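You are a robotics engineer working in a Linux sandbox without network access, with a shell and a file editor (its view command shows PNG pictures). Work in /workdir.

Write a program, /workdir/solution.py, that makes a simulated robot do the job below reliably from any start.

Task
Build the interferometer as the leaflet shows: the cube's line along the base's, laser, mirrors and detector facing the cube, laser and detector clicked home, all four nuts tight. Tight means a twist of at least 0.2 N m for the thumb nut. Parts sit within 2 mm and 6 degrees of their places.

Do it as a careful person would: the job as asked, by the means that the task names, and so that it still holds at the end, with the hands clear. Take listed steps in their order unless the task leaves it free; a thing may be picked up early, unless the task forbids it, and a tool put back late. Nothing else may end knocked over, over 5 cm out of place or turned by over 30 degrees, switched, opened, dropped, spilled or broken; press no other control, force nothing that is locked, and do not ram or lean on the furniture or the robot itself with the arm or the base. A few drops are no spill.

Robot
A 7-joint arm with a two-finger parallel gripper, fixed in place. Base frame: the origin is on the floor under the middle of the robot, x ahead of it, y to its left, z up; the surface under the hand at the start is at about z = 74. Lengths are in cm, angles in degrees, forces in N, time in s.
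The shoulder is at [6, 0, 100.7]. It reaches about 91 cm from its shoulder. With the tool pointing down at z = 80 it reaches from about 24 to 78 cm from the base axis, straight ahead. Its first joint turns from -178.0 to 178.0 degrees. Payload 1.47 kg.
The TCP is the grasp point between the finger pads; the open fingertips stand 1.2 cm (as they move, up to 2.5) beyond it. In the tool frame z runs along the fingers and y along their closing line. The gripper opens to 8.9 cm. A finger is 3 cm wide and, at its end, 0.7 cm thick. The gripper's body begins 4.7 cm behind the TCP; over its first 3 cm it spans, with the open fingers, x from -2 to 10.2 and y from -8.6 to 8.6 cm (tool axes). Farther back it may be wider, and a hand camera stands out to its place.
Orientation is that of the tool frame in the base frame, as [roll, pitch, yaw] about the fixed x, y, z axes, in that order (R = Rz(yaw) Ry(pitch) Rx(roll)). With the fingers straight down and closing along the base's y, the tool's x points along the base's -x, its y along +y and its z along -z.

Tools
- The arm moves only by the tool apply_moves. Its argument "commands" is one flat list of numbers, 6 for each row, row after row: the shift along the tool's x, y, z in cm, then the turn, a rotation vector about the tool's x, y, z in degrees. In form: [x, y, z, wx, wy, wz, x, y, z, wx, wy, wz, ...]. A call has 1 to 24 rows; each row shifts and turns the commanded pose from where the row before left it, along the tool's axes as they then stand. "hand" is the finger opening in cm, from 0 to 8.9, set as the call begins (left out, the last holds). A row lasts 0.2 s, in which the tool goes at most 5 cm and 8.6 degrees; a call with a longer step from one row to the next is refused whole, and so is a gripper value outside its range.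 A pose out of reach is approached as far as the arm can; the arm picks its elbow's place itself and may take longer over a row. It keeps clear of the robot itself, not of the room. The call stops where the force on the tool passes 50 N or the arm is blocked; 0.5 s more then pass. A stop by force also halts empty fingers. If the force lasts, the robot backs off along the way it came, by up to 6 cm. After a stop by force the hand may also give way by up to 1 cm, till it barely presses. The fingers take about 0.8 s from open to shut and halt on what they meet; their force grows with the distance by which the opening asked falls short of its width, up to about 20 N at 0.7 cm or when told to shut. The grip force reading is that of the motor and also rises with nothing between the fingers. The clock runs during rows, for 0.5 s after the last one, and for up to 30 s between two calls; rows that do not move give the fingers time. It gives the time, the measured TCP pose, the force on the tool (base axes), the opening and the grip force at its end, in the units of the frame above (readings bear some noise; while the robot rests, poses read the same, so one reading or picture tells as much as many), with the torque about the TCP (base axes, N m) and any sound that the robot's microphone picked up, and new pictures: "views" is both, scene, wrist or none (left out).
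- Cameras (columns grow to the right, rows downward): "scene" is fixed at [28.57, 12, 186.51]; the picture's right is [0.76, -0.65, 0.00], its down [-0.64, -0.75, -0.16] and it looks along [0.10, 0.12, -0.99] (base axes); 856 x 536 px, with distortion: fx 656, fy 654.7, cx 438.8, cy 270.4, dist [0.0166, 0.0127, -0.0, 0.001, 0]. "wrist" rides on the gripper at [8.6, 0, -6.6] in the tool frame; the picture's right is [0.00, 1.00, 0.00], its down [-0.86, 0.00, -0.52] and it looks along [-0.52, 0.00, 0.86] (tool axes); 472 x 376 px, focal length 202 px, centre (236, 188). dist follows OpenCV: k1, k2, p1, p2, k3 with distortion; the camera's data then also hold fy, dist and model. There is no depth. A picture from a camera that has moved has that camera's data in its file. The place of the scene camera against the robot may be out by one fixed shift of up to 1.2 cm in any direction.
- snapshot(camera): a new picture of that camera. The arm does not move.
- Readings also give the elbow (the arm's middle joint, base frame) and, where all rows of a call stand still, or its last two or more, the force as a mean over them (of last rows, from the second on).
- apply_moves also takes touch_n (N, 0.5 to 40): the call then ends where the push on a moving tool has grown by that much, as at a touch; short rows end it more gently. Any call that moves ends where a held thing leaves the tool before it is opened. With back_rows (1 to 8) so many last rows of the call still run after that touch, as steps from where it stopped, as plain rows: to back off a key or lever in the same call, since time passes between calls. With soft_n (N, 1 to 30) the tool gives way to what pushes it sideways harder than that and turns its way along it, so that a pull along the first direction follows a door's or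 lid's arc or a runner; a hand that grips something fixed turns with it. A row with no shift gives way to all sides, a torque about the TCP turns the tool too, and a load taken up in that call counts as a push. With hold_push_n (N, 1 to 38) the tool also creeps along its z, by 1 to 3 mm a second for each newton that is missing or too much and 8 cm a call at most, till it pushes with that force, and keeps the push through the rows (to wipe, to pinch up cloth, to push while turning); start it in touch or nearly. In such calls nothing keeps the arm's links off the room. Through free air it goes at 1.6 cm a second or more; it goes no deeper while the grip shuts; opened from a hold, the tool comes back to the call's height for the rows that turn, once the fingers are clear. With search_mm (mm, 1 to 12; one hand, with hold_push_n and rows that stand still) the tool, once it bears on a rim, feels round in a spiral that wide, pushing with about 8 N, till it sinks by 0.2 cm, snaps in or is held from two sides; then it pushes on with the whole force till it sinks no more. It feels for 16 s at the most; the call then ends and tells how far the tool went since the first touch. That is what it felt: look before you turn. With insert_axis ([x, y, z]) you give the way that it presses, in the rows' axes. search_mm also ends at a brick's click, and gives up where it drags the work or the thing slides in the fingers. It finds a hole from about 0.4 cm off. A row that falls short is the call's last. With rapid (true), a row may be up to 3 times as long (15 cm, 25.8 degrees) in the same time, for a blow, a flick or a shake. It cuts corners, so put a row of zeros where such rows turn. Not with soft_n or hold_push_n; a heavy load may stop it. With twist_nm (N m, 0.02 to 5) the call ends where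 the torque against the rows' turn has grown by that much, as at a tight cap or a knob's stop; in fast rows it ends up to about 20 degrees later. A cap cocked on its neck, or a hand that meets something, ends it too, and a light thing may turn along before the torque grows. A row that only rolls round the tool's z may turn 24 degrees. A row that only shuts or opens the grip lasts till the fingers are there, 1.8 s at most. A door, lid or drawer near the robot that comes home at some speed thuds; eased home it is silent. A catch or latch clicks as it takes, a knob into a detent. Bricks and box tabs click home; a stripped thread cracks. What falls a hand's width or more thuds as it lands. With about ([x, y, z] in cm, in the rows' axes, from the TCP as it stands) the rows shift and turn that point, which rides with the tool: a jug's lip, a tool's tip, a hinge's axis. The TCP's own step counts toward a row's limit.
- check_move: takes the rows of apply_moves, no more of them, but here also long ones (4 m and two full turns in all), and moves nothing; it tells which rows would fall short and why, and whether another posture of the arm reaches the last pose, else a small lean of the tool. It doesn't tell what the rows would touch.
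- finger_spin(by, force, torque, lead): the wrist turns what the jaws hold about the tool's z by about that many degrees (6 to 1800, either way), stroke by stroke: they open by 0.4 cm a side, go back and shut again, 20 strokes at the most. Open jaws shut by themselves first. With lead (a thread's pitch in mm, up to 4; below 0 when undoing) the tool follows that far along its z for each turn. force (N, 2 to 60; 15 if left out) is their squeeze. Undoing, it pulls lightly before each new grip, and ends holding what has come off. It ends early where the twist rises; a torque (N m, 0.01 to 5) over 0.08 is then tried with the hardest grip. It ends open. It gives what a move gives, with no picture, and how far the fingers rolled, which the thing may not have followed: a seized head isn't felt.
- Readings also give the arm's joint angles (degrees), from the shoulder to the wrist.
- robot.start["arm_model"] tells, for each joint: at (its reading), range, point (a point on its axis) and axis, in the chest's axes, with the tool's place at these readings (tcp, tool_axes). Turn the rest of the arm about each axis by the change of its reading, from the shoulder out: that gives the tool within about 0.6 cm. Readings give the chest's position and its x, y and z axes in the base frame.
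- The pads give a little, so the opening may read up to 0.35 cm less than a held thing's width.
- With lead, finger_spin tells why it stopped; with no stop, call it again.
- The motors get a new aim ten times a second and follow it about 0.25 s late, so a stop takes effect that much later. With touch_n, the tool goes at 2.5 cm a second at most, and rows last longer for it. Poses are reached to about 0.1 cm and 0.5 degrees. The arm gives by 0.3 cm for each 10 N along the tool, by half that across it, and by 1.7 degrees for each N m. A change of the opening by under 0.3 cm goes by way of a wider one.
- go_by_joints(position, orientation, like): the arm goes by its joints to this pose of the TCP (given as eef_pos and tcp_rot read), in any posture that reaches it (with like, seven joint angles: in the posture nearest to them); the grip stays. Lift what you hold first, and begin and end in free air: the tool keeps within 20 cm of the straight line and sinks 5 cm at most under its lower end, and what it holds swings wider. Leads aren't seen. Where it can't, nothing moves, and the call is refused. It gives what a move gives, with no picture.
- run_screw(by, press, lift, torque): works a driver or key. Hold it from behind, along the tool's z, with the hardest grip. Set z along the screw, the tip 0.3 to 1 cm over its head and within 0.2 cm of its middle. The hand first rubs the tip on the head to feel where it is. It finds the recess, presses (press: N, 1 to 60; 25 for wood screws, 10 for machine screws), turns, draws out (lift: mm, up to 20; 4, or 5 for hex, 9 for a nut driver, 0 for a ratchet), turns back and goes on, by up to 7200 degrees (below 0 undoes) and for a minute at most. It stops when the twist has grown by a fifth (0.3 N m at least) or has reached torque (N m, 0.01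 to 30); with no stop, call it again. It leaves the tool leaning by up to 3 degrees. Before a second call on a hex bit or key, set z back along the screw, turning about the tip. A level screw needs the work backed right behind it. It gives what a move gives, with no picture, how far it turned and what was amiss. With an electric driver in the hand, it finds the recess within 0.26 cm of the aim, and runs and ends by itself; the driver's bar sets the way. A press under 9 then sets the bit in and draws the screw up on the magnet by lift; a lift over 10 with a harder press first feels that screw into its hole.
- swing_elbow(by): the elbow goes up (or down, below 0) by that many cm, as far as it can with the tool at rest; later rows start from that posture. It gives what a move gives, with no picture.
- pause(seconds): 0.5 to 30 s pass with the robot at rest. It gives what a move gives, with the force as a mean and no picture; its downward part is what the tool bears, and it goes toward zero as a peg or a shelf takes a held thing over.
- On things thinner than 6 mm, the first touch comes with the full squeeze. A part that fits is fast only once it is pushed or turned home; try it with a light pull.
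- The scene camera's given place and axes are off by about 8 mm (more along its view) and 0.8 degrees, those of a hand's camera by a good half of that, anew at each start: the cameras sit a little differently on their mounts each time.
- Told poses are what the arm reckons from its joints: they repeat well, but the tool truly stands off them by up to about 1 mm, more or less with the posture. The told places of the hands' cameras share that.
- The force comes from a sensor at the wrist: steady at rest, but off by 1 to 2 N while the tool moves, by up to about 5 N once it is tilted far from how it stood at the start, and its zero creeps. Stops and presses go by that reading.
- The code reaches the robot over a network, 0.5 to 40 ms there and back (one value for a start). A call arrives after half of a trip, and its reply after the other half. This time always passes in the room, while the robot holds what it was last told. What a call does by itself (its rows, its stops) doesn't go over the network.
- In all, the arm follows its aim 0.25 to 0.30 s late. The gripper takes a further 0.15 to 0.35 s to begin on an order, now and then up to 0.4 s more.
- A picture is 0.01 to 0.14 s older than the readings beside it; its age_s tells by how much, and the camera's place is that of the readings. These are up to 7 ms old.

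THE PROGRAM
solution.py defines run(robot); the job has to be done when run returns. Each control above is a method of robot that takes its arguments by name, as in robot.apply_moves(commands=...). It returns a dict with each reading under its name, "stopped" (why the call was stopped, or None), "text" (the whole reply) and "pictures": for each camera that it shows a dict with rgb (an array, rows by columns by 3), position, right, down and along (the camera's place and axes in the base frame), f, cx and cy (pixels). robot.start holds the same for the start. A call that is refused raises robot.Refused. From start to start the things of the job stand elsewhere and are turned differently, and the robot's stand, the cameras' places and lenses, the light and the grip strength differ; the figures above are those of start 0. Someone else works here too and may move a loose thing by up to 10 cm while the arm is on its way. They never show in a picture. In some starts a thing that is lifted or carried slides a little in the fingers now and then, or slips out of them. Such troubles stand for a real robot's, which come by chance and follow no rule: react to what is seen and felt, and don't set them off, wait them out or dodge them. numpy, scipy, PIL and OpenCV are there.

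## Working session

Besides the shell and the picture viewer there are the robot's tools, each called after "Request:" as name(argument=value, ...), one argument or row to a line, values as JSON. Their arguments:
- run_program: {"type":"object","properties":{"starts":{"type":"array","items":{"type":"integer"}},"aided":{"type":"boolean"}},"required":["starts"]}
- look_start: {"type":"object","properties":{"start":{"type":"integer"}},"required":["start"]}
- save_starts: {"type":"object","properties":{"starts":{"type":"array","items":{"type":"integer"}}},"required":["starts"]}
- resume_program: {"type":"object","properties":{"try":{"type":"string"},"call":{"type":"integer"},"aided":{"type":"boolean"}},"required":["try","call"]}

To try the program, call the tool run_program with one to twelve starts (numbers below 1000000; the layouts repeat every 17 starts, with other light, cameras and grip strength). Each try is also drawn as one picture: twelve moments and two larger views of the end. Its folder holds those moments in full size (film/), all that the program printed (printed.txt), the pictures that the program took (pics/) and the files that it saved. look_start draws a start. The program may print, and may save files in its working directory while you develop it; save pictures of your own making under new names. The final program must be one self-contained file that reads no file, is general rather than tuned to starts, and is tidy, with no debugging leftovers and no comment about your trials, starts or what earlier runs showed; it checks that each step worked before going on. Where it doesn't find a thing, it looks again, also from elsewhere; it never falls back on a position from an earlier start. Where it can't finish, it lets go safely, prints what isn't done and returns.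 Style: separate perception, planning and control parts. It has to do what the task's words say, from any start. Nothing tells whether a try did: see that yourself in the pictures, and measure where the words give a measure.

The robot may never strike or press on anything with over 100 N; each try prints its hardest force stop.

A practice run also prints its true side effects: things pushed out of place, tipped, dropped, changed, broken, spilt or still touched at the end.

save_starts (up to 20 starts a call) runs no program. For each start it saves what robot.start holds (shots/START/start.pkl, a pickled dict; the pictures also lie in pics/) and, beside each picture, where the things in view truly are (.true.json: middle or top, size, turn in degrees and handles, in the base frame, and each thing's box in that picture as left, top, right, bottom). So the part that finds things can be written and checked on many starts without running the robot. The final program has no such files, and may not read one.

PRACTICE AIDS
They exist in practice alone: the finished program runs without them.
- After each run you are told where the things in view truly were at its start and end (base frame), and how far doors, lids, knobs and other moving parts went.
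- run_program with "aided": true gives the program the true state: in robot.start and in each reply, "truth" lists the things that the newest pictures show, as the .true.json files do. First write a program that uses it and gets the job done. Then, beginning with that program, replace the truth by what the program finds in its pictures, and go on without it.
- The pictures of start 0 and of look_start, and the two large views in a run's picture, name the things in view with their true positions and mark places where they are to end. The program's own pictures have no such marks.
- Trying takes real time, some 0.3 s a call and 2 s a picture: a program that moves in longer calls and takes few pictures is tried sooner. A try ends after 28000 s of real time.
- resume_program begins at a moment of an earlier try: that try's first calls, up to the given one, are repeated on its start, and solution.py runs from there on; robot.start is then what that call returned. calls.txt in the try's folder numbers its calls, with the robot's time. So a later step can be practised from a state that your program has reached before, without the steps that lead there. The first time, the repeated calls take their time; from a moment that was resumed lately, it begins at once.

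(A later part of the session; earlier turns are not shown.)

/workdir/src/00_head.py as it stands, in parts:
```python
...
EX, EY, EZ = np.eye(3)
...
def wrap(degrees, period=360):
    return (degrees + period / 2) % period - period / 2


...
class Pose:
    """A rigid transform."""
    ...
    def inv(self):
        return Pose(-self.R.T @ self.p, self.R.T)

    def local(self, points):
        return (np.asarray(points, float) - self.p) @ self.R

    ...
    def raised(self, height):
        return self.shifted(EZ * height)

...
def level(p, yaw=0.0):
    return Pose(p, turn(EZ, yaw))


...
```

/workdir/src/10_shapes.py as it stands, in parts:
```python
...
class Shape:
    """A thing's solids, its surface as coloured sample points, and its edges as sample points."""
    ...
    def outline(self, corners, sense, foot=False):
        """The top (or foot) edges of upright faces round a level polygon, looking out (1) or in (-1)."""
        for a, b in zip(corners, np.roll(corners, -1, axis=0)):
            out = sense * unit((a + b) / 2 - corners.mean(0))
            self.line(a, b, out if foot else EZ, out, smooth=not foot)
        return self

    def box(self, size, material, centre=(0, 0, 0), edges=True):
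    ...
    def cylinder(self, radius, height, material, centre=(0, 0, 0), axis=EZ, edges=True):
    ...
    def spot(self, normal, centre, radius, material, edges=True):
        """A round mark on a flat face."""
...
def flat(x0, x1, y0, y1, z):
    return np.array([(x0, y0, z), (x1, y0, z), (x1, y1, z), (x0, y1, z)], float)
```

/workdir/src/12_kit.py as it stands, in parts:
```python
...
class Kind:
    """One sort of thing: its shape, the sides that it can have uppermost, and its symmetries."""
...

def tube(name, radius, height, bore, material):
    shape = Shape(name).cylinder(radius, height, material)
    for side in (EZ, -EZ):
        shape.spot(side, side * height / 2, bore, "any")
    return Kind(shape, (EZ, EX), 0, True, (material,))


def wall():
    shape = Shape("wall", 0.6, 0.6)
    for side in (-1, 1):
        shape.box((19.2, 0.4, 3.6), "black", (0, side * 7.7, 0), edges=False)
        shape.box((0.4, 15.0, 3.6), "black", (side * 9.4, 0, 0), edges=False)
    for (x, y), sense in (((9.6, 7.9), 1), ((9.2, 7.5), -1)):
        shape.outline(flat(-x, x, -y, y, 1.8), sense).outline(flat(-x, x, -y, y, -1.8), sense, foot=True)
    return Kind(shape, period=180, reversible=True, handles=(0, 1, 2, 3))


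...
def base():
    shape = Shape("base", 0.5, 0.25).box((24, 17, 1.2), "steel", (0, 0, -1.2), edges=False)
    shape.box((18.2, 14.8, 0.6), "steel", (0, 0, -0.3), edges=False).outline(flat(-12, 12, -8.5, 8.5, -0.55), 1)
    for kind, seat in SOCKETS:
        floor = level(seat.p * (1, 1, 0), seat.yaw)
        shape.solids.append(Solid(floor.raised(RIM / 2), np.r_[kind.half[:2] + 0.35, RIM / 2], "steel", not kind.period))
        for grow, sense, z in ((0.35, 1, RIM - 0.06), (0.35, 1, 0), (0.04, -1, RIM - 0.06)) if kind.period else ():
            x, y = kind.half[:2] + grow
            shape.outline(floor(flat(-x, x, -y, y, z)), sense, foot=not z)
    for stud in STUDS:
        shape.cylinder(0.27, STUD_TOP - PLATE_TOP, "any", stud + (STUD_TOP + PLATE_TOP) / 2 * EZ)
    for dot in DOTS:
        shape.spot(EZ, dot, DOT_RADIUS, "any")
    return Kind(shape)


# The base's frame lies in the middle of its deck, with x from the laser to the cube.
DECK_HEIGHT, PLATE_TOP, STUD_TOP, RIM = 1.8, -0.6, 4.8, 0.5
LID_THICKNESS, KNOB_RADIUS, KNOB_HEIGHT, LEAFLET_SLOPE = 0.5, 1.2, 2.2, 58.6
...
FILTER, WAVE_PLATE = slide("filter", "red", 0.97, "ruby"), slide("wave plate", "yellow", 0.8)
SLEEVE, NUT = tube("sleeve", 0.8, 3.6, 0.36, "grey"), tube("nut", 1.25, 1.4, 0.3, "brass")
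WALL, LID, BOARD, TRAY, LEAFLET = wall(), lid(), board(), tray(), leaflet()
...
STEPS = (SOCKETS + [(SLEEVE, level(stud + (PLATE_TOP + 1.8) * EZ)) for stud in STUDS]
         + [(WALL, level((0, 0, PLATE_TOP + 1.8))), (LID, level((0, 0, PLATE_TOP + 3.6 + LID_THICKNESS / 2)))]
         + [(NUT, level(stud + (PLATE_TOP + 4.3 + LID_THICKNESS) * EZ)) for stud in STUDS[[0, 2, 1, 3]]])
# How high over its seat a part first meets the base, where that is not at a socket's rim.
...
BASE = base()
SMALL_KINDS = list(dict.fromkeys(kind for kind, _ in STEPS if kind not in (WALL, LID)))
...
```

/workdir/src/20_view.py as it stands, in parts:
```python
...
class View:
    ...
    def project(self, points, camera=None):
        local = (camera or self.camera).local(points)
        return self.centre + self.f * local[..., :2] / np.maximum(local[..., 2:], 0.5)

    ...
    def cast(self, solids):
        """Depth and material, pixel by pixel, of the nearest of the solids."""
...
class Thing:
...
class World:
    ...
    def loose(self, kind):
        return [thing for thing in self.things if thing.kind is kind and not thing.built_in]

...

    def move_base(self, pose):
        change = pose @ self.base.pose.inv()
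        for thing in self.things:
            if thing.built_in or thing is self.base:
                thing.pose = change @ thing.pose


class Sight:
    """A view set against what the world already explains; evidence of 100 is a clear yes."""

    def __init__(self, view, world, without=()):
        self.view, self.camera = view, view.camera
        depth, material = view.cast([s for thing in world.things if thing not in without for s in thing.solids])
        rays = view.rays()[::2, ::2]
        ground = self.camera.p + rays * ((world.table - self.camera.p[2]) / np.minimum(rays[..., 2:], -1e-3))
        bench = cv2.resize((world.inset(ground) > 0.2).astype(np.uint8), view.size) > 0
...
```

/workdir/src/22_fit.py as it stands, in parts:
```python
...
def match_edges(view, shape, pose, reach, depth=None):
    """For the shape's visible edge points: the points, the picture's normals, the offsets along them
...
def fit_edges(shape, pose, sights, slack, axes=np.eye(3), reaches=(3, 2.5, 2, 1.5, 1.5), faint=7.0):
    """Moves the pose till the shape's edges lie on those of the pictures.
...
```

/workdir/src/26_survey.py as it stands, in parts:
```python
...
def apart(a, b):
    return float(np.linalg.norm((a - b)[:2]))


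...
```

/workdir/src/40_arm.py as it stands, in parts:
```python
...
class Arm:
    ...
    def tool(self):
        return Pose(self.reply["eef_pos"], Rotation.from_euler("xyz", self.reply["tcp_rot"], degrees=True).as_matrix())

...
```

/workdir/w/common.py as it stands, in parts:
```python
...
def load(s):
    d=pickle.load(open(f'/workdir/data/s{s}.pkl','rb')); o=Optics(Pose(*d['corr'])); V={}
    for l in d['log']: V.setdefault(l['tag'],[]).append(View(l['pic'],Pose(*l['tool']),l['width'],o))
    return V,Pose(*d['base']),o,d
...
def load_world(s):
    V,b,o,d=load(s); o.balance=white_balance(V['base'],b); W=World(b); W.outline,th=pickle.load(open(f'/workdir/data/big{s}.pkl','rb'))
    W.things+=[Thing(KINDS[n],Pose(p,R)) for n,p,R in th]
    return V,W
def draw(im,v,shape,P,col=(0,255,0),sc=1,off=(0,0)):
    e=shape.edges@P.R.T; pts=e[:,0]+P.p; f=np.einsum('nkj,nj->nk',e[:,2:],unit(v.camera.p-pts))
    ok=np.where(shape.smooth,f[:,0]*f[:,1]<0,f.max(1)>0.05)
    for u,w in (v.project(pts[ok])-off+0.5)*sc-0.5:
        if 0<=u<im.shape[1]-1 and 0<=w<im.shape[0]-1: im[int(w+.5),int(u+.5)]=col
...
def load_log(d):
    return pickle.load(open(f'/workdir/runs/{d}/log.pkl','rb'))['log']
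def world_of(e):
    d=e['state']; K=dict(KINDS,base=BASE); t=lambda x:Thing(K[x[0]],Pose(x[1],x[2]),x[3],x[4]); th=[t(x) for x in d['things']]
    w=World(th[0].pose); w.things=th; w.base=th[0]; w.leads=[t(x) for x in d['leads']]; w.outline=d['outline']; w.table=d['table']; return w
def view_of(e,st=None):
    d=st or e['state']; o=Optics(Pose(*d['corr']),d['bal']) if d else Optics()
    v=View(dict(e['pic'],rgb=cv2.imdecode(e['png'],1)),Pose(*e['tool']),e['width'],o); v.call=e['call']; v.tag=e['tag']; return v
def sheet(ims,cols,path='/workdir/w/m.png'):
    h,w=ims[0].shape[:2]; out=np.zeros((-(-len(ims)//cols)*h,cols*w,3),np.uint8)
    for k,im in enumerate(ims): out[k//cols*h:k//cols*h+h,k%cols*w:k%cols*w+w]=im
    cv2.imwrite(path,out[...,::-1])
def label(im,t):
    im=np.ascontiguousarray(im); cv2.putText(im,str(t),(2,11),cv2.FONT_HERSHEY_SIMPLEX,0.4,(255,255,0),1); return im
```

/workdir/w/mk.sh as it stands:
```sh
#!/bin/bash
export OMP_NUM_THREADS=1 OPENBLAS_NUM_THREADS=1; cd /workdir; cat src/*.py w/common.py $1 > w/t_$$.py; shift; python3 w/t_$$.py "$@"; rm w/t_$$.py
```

```bash
cd /workdir && python3 - <<'EOF'
p='/workdir/src/12_kit.py'; s=open(p).read()
a=s.index("def tube("); b=s.index("def wall(")
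s=s[:a]+'''def sleeve():
    shape = Shape("sleeve").cylinder(0.8, 3.6, "grey")
    for side in (EZ, -EZ):
        shape.spot(side, side * 1.8, 0.36, "any")
    return Kind(shape, (EZ, EX), 0, True, ("grey",))


def nut():
    """A knurled disc, the frame in its middle, on a narrower boss."""
    shape = Shape("nut").cylinder(1.25, 0.9, "brass").spot(EZ, (0, 0, 0.45), 0.275, "any")
    shape.cylinder(0.65, 0.45, "brass", (0, 0, -0.675)).spot(-EZ, (0, 0, -0.9), 0.275, "any")
    return Kind(shape, (EZ, -EZ, EX), 0, tells=("brass",))


'''+s[b:]
s=s.replace('SLEEVE, NUT = tube("sleeve", 0.8, 3.6, 0.36, "grey"), tube("nut", 1.25, 1.4, 0.3, "brass")','SLEEVE, NUT = sleeve(), nut()')
s=s.replace("1.8, -0.6, 4.8, 0.5","1.8, -0.4, 4.8, 0.5").replace('box((24, 17, 1.2), "steel", (0, 0, -1.2), edges=False)','box((24, 17, 1.4), "steel", (0, 0, -1.1), edges=False)')
s=s.replace('shape.box((18.2, 14.8, 0.6), "steel", (0, 0, -0.3), edges=False).outline(flat(-12, 12, -8.5, 8.5, -0.55), 1)','shape.box((18.2, 14.8, 0.4), "steel", (0, 0, -0.2), edges=False).outline(flat(-12, 12, -8.5, 8.5, -0.48), 1)')
s=s.replace("(PLATE_TOP + 4.3 + LID_THICKNESS)","(PLATE_TOP + 4.5 + LID_THICKNESS)")
open(p,'w').write(s)
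EOF
cat > w/t1.py <<'EOF'
L=load_log('011_start1'); E={e['call']:e for e in L}
W=world_of(E[626]); B0=W.base.pose; W=world_of(E[676]); W.move_base(B0)
for t in W.things:
    if t.built_in and t.kind in (WALL,LID,SLEEVE): t.pose=t.pose.raised(0.2)
def assembly(world,kinds):
    sh=Shape('a')
    for t in world.things:
        if (t.built_in or t is world.base) and t.kind in kinds:
            P=world.base.pose.inv()@t.pose; e=t.kind.shape.edges@P.R.T; e[:,0]+=P.p
            sh.edges=np.vstack([sh.edges,e]); sh.smooth=np.r_[sh.smooth,t.kind.shape.smooth]
    return sh
solids=[s for t in W.things if t.kind is not LID for s in t.solids]
ims=[]
for c in [e['call'] for e in L if e['call']>665 and ('is_seated' in e['tag'] or 'check_grip' in e['tag'] or 'look_round' in e['tag']) and apart(Pose(*e['tool']).p,B0.p)<16]:
    v=view_of(E[c]); S=[(v,np.minimum(v.cast(solids)[0],v.hand_depth))]; out=[]
    for kinds in ((BASE,),(BASE,*SMALL_KINDS),(BASE,*SMALL_KINDS,WALL),(LID,)):
        P,e=fit_edges(assembly(W,kinds),B0,S,np.array([.3,.3,.002,.002,.002,1.5]),reaches=(2.5,2,1.5,1.5),faint=4)
        out.append(f'{B0.local(P.p)[:2]} {wrap(P.yaw-B0.yaw):5.2f} e{e:.2f}'.ljust(27))
    print(c,*out)
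    if c in (693,707):
        im=cv2.resize(np.clip(v.tone*1.4,0,255).astype(np.uint8),None,fx=1.6,fy=1.6,interpolation=cv2.INTER_CUBIC)
        pts,ac,of,st=match_edges(v,assembly(W,(BASE,*SMALL_KINDS,WALL,LID)),B0,2,S[0][1])
        for (a,b),o,s in zip((v.project(pts)+.5)*1.6-.5,of,st): im[int(b+.5),int(a+.5)]=(0,255,0) if s>4 and abs(o)<.7 else (255,0,0)
        ims.append(im)
sheet(ims,2)
EOF
w/mk.sh w/t1.py
```

```text
672 [ 0.05 -0.  ] -0.08 e0.25   [-0.03 -0.03] -0.33 e0.26   [-0.04 -0.02] -0.36 e0.25   [0.04 0.02] -0.92 e0.26    
674 [-0.03  0.03]  0.12 e0.24   [-0.04 -0.02]  0.03 e0.26   [-0.04 -0.02]  0.04 e0.26   [-0.02 -0.01] -0.48 e0.29  
690 [-0.    0.03]  0.27 e0.24   [ 0.05 -0.06] -0.44 e0.23   [ 0.05 -0.05] -0.36 e0.23   [0.   0.04] -0.19 e0.24    
693 [ 0.04 -0.01] -0.32 e0.22   [0.03 0.  ]  0.27 e0.23     [0.03 0.  ]  0.32 e0.23     [ 0.   -0.05] -0.34 e0.27  
705 [ 0.07 -0.03] -0.04 e0.20   [0.04 0.01] -0.49 e0.20     [0.05 0.01] -0.46 e0.20     [0.02 0.05]  0.45 e0.22    
707 [-0.03 -0.05] -0.14 e0.24   [-0.02  0.01] -0.22 e0.22   [-0.02  0.  ] -0.24 e0.23   [-0.1  -0.05]  0.30 e0.23  
723 [0.11 0.15] -0.14 e0.35     [0.09 0.1 ]  0.17 e0.30     [0.07 0.07]  0.05 e0.29     [-0.08 -0.03] -0.43 e0.37  
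727 [-0.06  0.06] -0.23 e0.30   [0.04 0.04]  0.26 e0.30     [0.03 0.03]  0.21 e0.29     [ 0.04 -0.16]  0.91 e0.60  
739 [0.04 0.06]  0.07 e0.28     [0.01 0.  ]  0.03 e0.27     [0.04 0.01]  0.19 e0.29     [ 0.04 -0.07]  0.44 e0.36  
741 [ 0.04 -0.14]  0.53 e0.29   [ 0.06 -0.04]  0.27 e0.25   [ 0.03 -0.03]  0.16 e0.24   [ 0.06 -0.04]  0.21 e0.23  
744 [-0.03  0.01] -0.54 e0.27   [-0.07  0.11] -0.37 e0.26   [-0.06  0.08] -0.42 e0.26   [ 0.1  -0.04] -0.60 e0.23  
746 [0.05 0.03] -0.28 e0.23     [0.03 0.02] -0.22 e0.24     [0.02 0.02] -0.16 e0.22     [-0.03  0.02] -0.11 e0.17  
748 [0.02 0.04]  0.18 e0.19     [0.07 0.06]  0.26 e0.22     [0.09 0.07]  0.02 e0.21     [0.01 0.  ]  0.28 e0.18    
```

View /workdir/w/m.png

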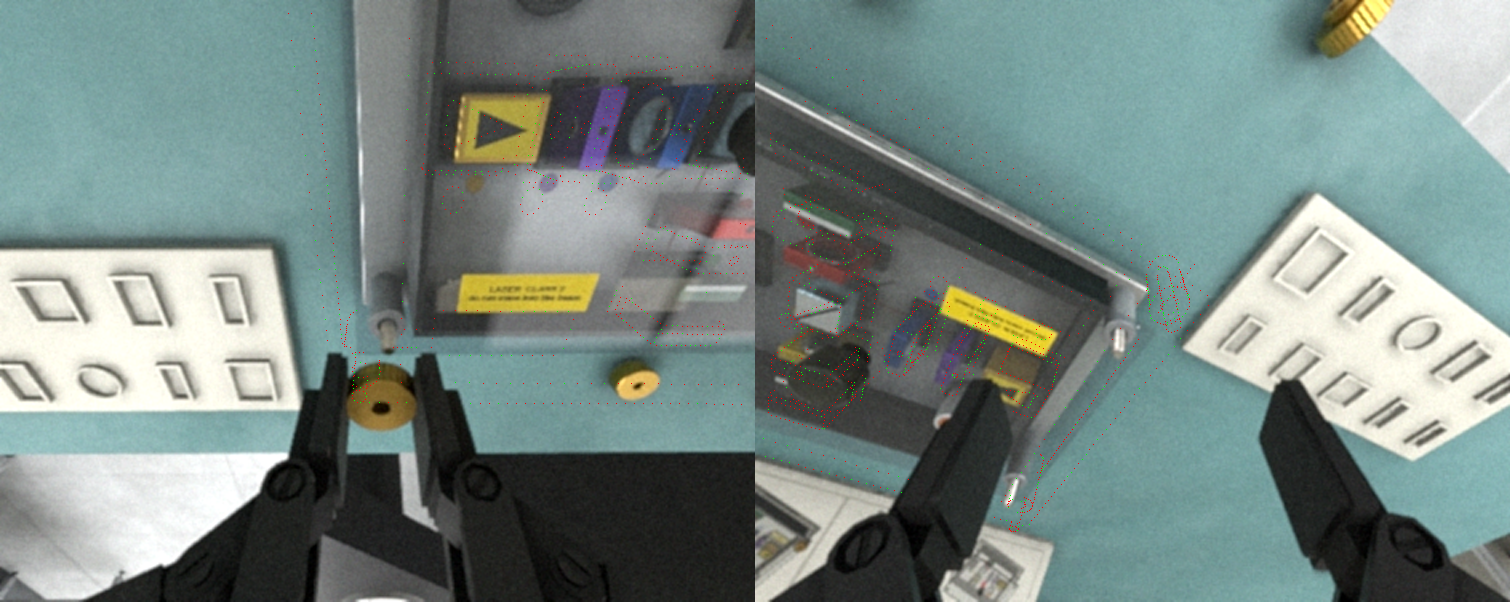

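```bash
cd /workdir && cat > w/t1.py <<'EOF'
L=load_log('011_start1'); E={e['call']:e for e in L}
for c in (626,629,641,657,660,672,674,676,690,693,707):
    if c not in E: continue
    e=E[c]; v=view_of(e); W=world_of(e); P=v.tool.inv()@v.told
    print(c,P.p,P.R[:,2],v.f,v.centre,'base',W.base.pose.p,round(W.base.pose.yaw,2),'corr',v.optics.correction.p,e['pic'].get('age_s'))
W=world_of(E[676])
for t in W.things:
    if t.built_in: print(t.kind.name,t.pose.p,W.base.pose.local(t.pose.p))
ims=[]
for c in (629,657,660,672,674,690):
    v=view_of(E[c]); W=world_of(E[c]); im=np.clip(v.tone*1.3,0,255).astype(np.uint8)
    draw(im,v,BASE.shape,W.base.pose,(255,0,0)); ims.append(label(im,c))
sheet(ims,3)
EOF
w/mk.sh w/t1.py
```

```text
626 [ 8.65 -0.03 -6.6 ] [-0.52 -0.    0.86] 202.4 [236. 188.] base [54.04 32.81 75.8 ] -45.48 corr [-0.25 -0.29  0.04] 0.027
629 [ 8.66 -0.04 -6.56] [-0.52 -0.    0.86] 202.4 [236. 188.] base [54.18 32.88 75.8 ] -45.43 corr [-0.25 -0.29  0.04] 0.017
641 [ 8.65  0.   -6.57] [-0.52  0.    0.86] 202.4 [236. 188.] base [54.24 32.87 75.8 ] -45.45 corr [-0.25 -0.29  0.04] 0.038
657 [ 8.61 -0.   -6.58] [-0.52 -0.    0.86] 202.4 [236. 188.] base [54.17 32.9  75.8 ] -45.55 corr [-0.25 -0.29  0.04] 0.043
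660 [ 8.64 -0.02 -6.56] [-0.52 -0.    0.86] 202.4 [236. 188.] base [54.14 32.92 75.8 ] -45.64 corr [-0.25 -0.29  0.04] 0.042
672 [ 8.64 -0.01 -6.56] [-0.52 -0.    0.86] 202.4 [236. 188.] base [54.13 32.91 75.8 ] -45.77 corr [-0.25 -0.29  0.04] 0.044
674 [ 8.69  0.04 -6.6 ] [-0.52 -0.    0.86] 202.4 [236. 188.] base [54.13 32.91 75.8 ] -45.77 corr [-0.25 -0.29  0.04] 0.041
676 [ 8.63  0.04 -6.57] [-0.52 -0.    0.86] 202.4 [236. 188.] base [54.13 32.91 75.8 ] -45.77 corr [-0.25 -0.29  0.04] 0.034
690 [ 8.67  0.05 -6.56] [-0.52  0.    0.86] 202.4 [236. 188.] base [54.13 32.91 75.8 ] -45.77 corr [-0.25 -0.29  0.04] 0.02
693 [ 8.65  0.   -6.61] [-0.52 -0.    0.86] 202.4 [236. 188.] base [54.44 32.62 75.8 ] -46.17 corr [-0.25 -0.29  0.04] 0.036
707 [ 8.64  0.   -6.6 ] [-0.52 -0.    0.86] 202.4 [236. 188.] base [54.44 32.62 75.8 ] -46.17 corr [-0.25 -0.29  0.04] 0.016
cube [55.99 31.   76.9 ] [ 2.74 -0.02  1.1 ]
mirror [59.43 27.47 77.2 ] [ 7.79 -0.06  1.4 ]
wall [54.13 32.91 77.  ] [0.  0.  1.2]
lid [54.13 32.91 79.04] [0.   0.   3.24]
mirror [60.44 35.4  77.2 ] [2.69 6.74 1.4 ]
detector [51.38 26.44 77.2 ] [ 2.79 -7.02  1.4 ]
laser [48.98 38.2  77.1 ] [-7.58  0.06  1.3 ]
lens [53.13 33.94 77.2 ] [-1.47  0.01  1.4 ]
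aperture [51.27 35.85 77.2 ] [-4.21  0.03  1.4 ]
cartridge [53.8  40.52 77.1 ] [-5.83  5.52  1.3 ]
filter [53.46 28.49 77.2 ] [ 2.77 -3.87  1.4 ]
wave plate [58.37 33.35 77.2 ] [2.71 3.59 1.4 ]
sleeve [40.73 35.31 77.  ] [-11.36  -8.46   1.2 ]
sleeve [56.26 19.36 77.  ] [11.49 -8.65  1.2 ]
sleeve [67.53 30.5  77.  ] [11.36  8.46  1.2 ]
sleeve [52.   46.46 77.  ] [-11.49   8.65   1.2 ]
```

View /workdir/w/m.png

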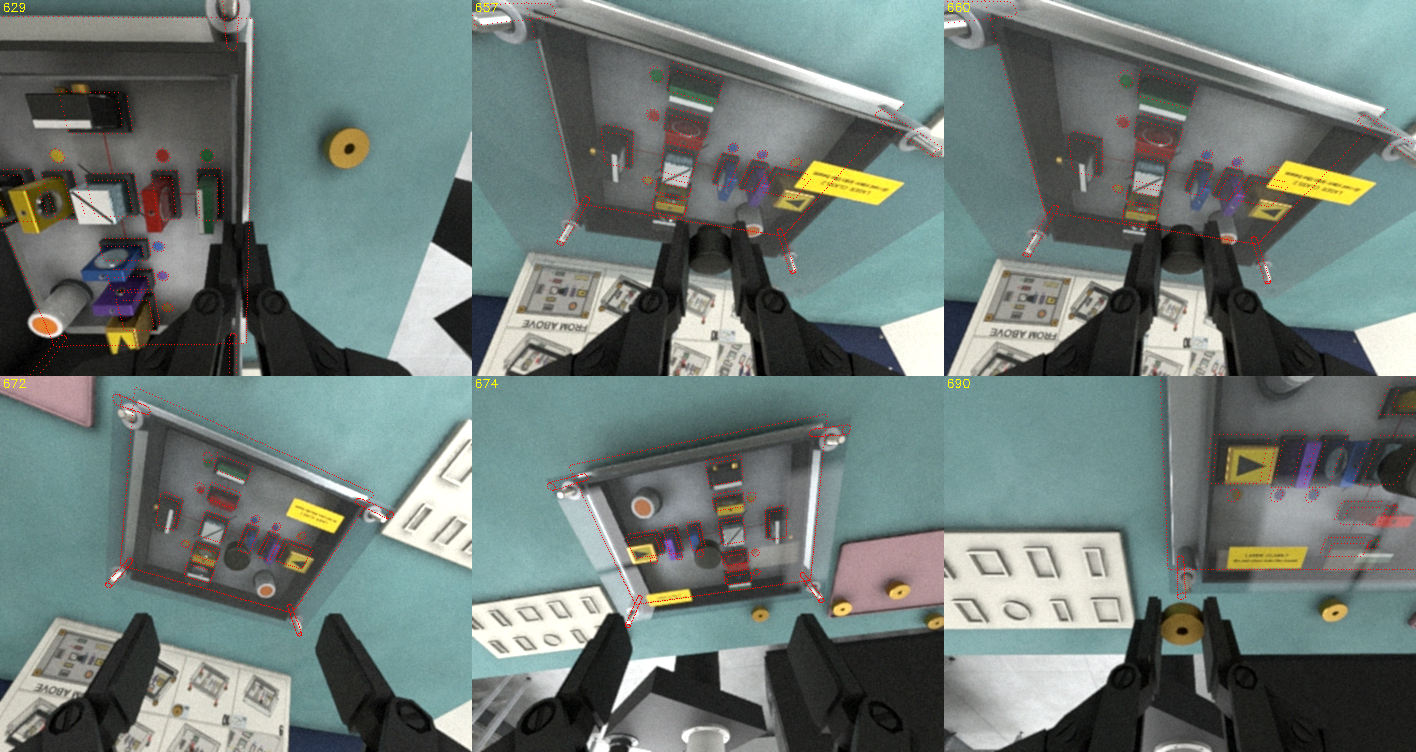

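```bash
cd /workdir && python3 - <<'EOF'
import pickle,numpy as np
from scipy.spatial.transform import Rotation as Ro
L=pickle.load(open('runs/011_start1/log.pkl','rb'))['log']
for e in L[:3]: print(e['pic'],e['tool'][0])
P=[];A=[]
for e in L:
    p,R=e['tool']; c=e['pic']; P.append((np.array(c['position'])-p)@R); A.append(Ro.from_matrix(R.T@np.array([c['right'],c['down'],c['along']]).T))
print(np.mean(P,0),np.std(P,0)); m=Ro.concatenate(A).mean(); print(m.as_matrix().round(4),np.std([(m.inv()*a).as_rotvec(degrees=True) for a in A],0))
EOF
```

```text
{'position': array([51.2 , 51.77, 87.8 ]), 'right': array([0.6045, 0.7706, 0.2018]), 'down': array([ 0.5885, -0.6027,  0.5389]), 'along': array([ 0.5368, -0.207 , -0.8179]), 'f': 202.4, 'cx': 236.0, 'cy': 188.0, 'age_s': 0.037} [58.96 47.28 81.68]
{'position': array([64.3 , 51.98, 89.95]), 'right': array([ 6.634e-01, -7.482e-01, -3.000e-04]), 'down': array([-0.7065, -0.6266,  0.3291]), 'along': array([-0.2464, -0.2181, -0.9443]), 'f': 202.4, 'cx': 236.0, 'cy': 188.0, 'age_s': 0.022} [58.94 47.27 81.72]
{'position': array([55.36, 38.25, 86.54]), 'right': array([-0.9426,  0.3177, -0.1025]), 'down': array([0.1745, 0.7308, 0.6599]), 'along': array([ 0.2845,  0.6042, -0.7443]), 'f': 202.4, 'cx': 236.0, 'cy': 188.0, 'age_s': 0.019} [58.9  47.28 81.65]
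[ 8.64765758e+00  5.10536506e-03 -6.58048936e+00] [0.026976   0.02227793 0.01613805]
[[-5.00e-04 -8.56e-01 -5.17e-01]
 [ 1.00e+00 -4.00e-04 -2.00e-04]
 [-0.00e+00 -5.17e-01  8.56e-01]] [0.03387793 0.03577238 0.02890032]
```

```bash
cd /workdir && python3 - <<'EOF'
p='/workdir/src/20_view.py'; s=open(p).read()
a=s.index("    def move_base("); b=s.index("class Sight:")
s=s[:a]+'''    def move_base(self, pose):
        for thing in self.things:
            if thing.built_in:
                thing.pose = pose @ self.base.pose.inv() @ thing.pose
        self.base.pose = pose


'''+s[b:]
open(p,'w').write(s)
EOF
cat > w/t1.py <<'EOF'
L=load_log('011_start1'); E={e['call']:e for e in L}
W=world_of(E[676]); B0=level([54.07,32.82,75.8],-45.2); W.base.pose=B0
W.things=[t for t in W.things if not t.built_in]+[Thing(k,B0@s,True) for k,s in STEPS[:16]]
def assembly(world,kinds):
    sh=Shape('a')
    for t in world.things:
        if (t.built_in or t is world.base) and t.kind in kinds:
            P=world.base.pose.inv()@t.pose; e=t.kind.shape.edges@P.R.T; e[:,0]+=P.p
            sh.edges=np.vstack([sh.edges,e]); sh.smooth=np.r_[sh.smooth,t.kind.shape.smooth]
    return sh
solids=[s for t in W.things if t.kind is not LID for s in t.solids]
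ims=[]
for c in [e['call'] for e in L if e['call']>637 and ('is_seated' in e['tag'] or 'check_grip' in e['tag'] or 'look_round' in e['tag']) and apart(Pose(*e['tool']).p,B0.p)<16]:
    v=view_of(E[c]); S=[(v,np.minimum(v.cast(solids)[0],v.hand_depth))]; out=[]
    for kinds in ((BASE,),(BASE,*SMALL_KINDS),(BASE,*SMALL_KINDS,WALL),(LID,)):
        P,e=fit_edges(assembly(W,kinds),B0,S,np.array([.3,.3,.002,.002,.002,1.5]),reaches=(2.5,2,1.5,1.5),faint=4)
        out.append(f'{B0.local(P.p)[:2]} {wrap(P.yaw-B0.yaw):5.2f} e{e:.2f}'.ljust(27))
    print(c,*out)
for e in L:
    if 777<e['call']<=787: ims.append(label(view_of(e).rgb.copy(),e['call']))
sheet(ims[-3:],3)
EOF
w/mk.sh w/t1.py
```

```text
639 [0.01 0.08] -0.10 e0.63     [0.04 0.08] -0.09 e0.60     [0.03 0.08] -0.13 e0.61     [0.05 0.15] -0.02 e0.37    
641 [0.03 0.06] -0.21 e0.63     [0.02 0.07] -0.16 e0.60     [0.02 0.07] -0.18 e0.59     [-0.02  0.04] -0.18 e0.36  
657 [-0.    0.09] -0.21 e0.57   [0.01 0.09] -0.18 e0.55     [0.01 0.09] -0.21 e0.54     [0.04 0.07] -0.35 e0.33    
660 [0.02 0.07] -0.12 e0.56     [0.04 0.06] -0.23 e0.54     [0.03 0.06] -0.26 e0.53     [-0.03 -0.02] -0.35 e0.30  
672 [-0.01  0.05] -0.16 e0.65   [0.   0.05] -0.15 e0.57     [0.   0.05] -0.17 e0.58     [-0.1   0.11] -0.15 e0.62  
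674 [0.02 0.08] -0.35 e0.63     [0.03 0.08] -0.18 e0.62     [0.03 0.09] -0.21 e0.61     [-0.08  0.19] -0.16 e0.67  
690 [0.11 0.02] -0.20 e0.58     [0.1  0.02] -0.23 e0.49     [0.11 0.02] -0.25 e0.49     [-0.02  0.07] -0.09 e0.57  
693 [ 0.1  -0.01] -0.32 e0.54   [ 0.1  -0.01] -0.32 e0.48   [ 0.1  -0.01] -0.33 e0.48   [-0.04 -0.01] -0.31 e0.67  
705 [ 0.09 -0.01] -0.26 e0.59   [ 0.09 -0.01] -0.26 e0.50   [ 0.09 -0.01] -0.27 e0.49   [-0.    0.02] -0.35 e0.70  
707 [ 0.09 -0.  ] -0.24 e0.48   [ 0.08 -0.02] -0.16 e0.47   [ 0.08 -0.03] -0.17 e0.48   [0.   0.12] -0.40 e0.51    
723 [-0.1   0.22] -0.36 e0.49   [-0.05  0.2 ] -0.21 e0.52   [-0.05  0.2 ] -0.23 e0.52   [-0.08  0.02] -0.35 e0.60  
727 [-0.09  0.14] -1.20 e0.43   [-0.06  0.19] -0.25 e0.47   [-0.05  0.21] -0.36 e0.47   [-0.04  0.18]  0.27 e0.56  
739 [-0.09  0.04] -0.19 e0.50   [-0.09  0.12] -0.44 e0.53   [-0.07  0.14] -0.54 e0.53   [-0.09  0.01] -0.48 e0.58  
741 [-0.07  0.07] -0.32 e0.61   [-0.07  0.09] -0.46 e0.52   [-0.07  0.1 ] -0.54 e0.52   [0.   0.24] -0.19 e0.70    
744 [0.14 0.23] -0.80 e0.41     [0.16 0.13] -0.16 e0.47     [0.16 0.14] -0.28 e0.47     [-0.02 -0.12]  0.79 e0.41  
746 [0.12 0.09] -0.45 e0.52     [0.07 0.07] -0.07 e0.45     [0.09 0.08] -0.31 e0.41     [-0.06 -0.04]  0.24 e0.22  
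748 [0.19 0.14] -0.38 e0.55     [0.14 0.11] -0.24 e0.48     [0.14 0.1 ] -0.26 e0.45     [-0.23  0.06]  0.66 e0.26  
```

View /workdir/w/m.png

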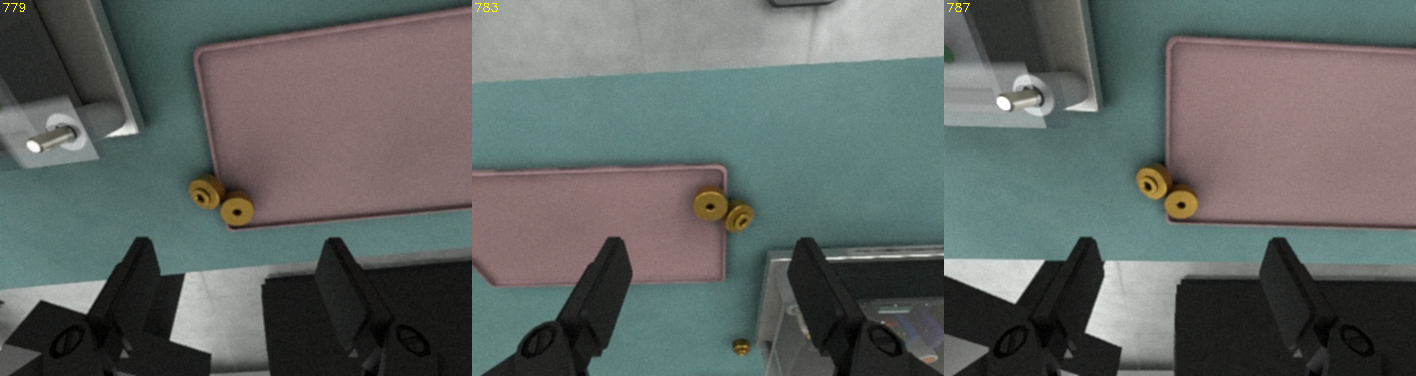

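```bash
cd /workdir && cat > w/t1.py <<'EOF'
P=[]
for s in range(17):
    V,W=load_world(s); lf=W.loose(LEAFLET)[0].pose
    import os
    th=pickle.load(open(f'data/things{s}.pkl','rb'))
    for n,p,R in th:
        q=lf.local(p)
        if q[1]>-6: P.append((round(abs(q[0])),round(q[1]),n[:4],s))
print(sorted(P))
EOF
w/mk.sh w/t1.py; cat w/t_plan.py
```

```text
[(2, -6, 'nut', 16), (5, -5, 'slee', 0), (12, -5, 'mirr', 8), (13, -5, 'lens', 10), (15, -4, 'mirr', 11), (30, -5, 'slee', 12), (37, -3, 'slee', 12), (40, -6, 'lid', 11), (52, 7, 'lid', 12)]
for s in map(int,sys.argv[1:]):
    W=truth_world(s); P=Planner(Kinematics(load(s)[3]['start']),W); out=[]; t0=time.time()
    for kind,seat in STEPS:
        for it in range(4):
            if not W.loose(kind): out.append('NONE '+kind.name); break
            th=min(W.loose(kind),key=lambda t:t.pose.tilt) if it==0 else th; t=time.time()
            try: tr=P.next_transfer(th,seat)
            except Trouble as e: out.append('FAIL '+kind.name+str(W.base.pose.local(th.pose.p).round(0))); W.things.remove(th); break
            tool=tr.thing.pose@tr.grasp.tool; ln=180-tool.tilt; ar=obstacles(W,tr.thing); g=P.room(tr.grasp,tr.thing.pose,ar)[ar.top>tr.thing.pose.p[2]-tr.thing.kind.rest_height(tr.thing.pose.R)+0.25].min()
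            if not tr.final or ln>20 or g<0.3 or tr.grasp.merit<0.3 or time.time()-t>5: out.append(f'{tr.thing.kind.name[:4]} {tr.thing.pose.tilt:.0f}>{tr.goal.tilt:.0f} l{ln:.0f} m{tr.grasp.merit:.1f} {time.time()-t:.0f}s')
            tr.thing.pose=tr.goal
            if tr.final: th.built_in=True; break
        else: out.append('LOOP '+kind.name)
    print(s,round(time.time()-t0),' | '.join(out),flush=True)
```

```bash
cd /workdir && wc -l src/*.py dev/*.py && cat build.sh
```

```text
   111 src/00_head.py
   187 src/10_shapes.py
   217 src/12_kit.py
   213 src/20_view.py
   201 src/22_fit.py
    91 src/24_base.py
   194 src/26_survey.py
    72 src/30_kin.py
    53 src/32_clear.py
   279 src/34_grasp.py
    91 src/40_arm.py
   282 src/50_build.py
    39 dev/collect.py
    13 dev/e_push.py
    20 dev/e_track.py
    42 dev/main.py
  2105 total
#!/bin/bash
# ./build.sh STOP [run_dir step] [experiment.py] : development build
cd /workdir; cat src/*.py dev/main.py > solution.py
echo "STOP=${1:-99}; RESUME=None; EXPERIMENT=None" >> solution.py
if [ -n "$2" ] && [ "$2" != - ]; then python3 -c "
import pickle,base64,sys
d=pickle.load(open('$2/log.pkl','rb'))['states'][$3]; print('resume at call',d['call'],file=sys.stderr); print('RESUME=',base64.b64encode(pickle.dumps(d)))" >> solution.py; fi
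[ -n "$4" ] && cat $4 >> solution.py
python3 -m py_compile solution.py
```

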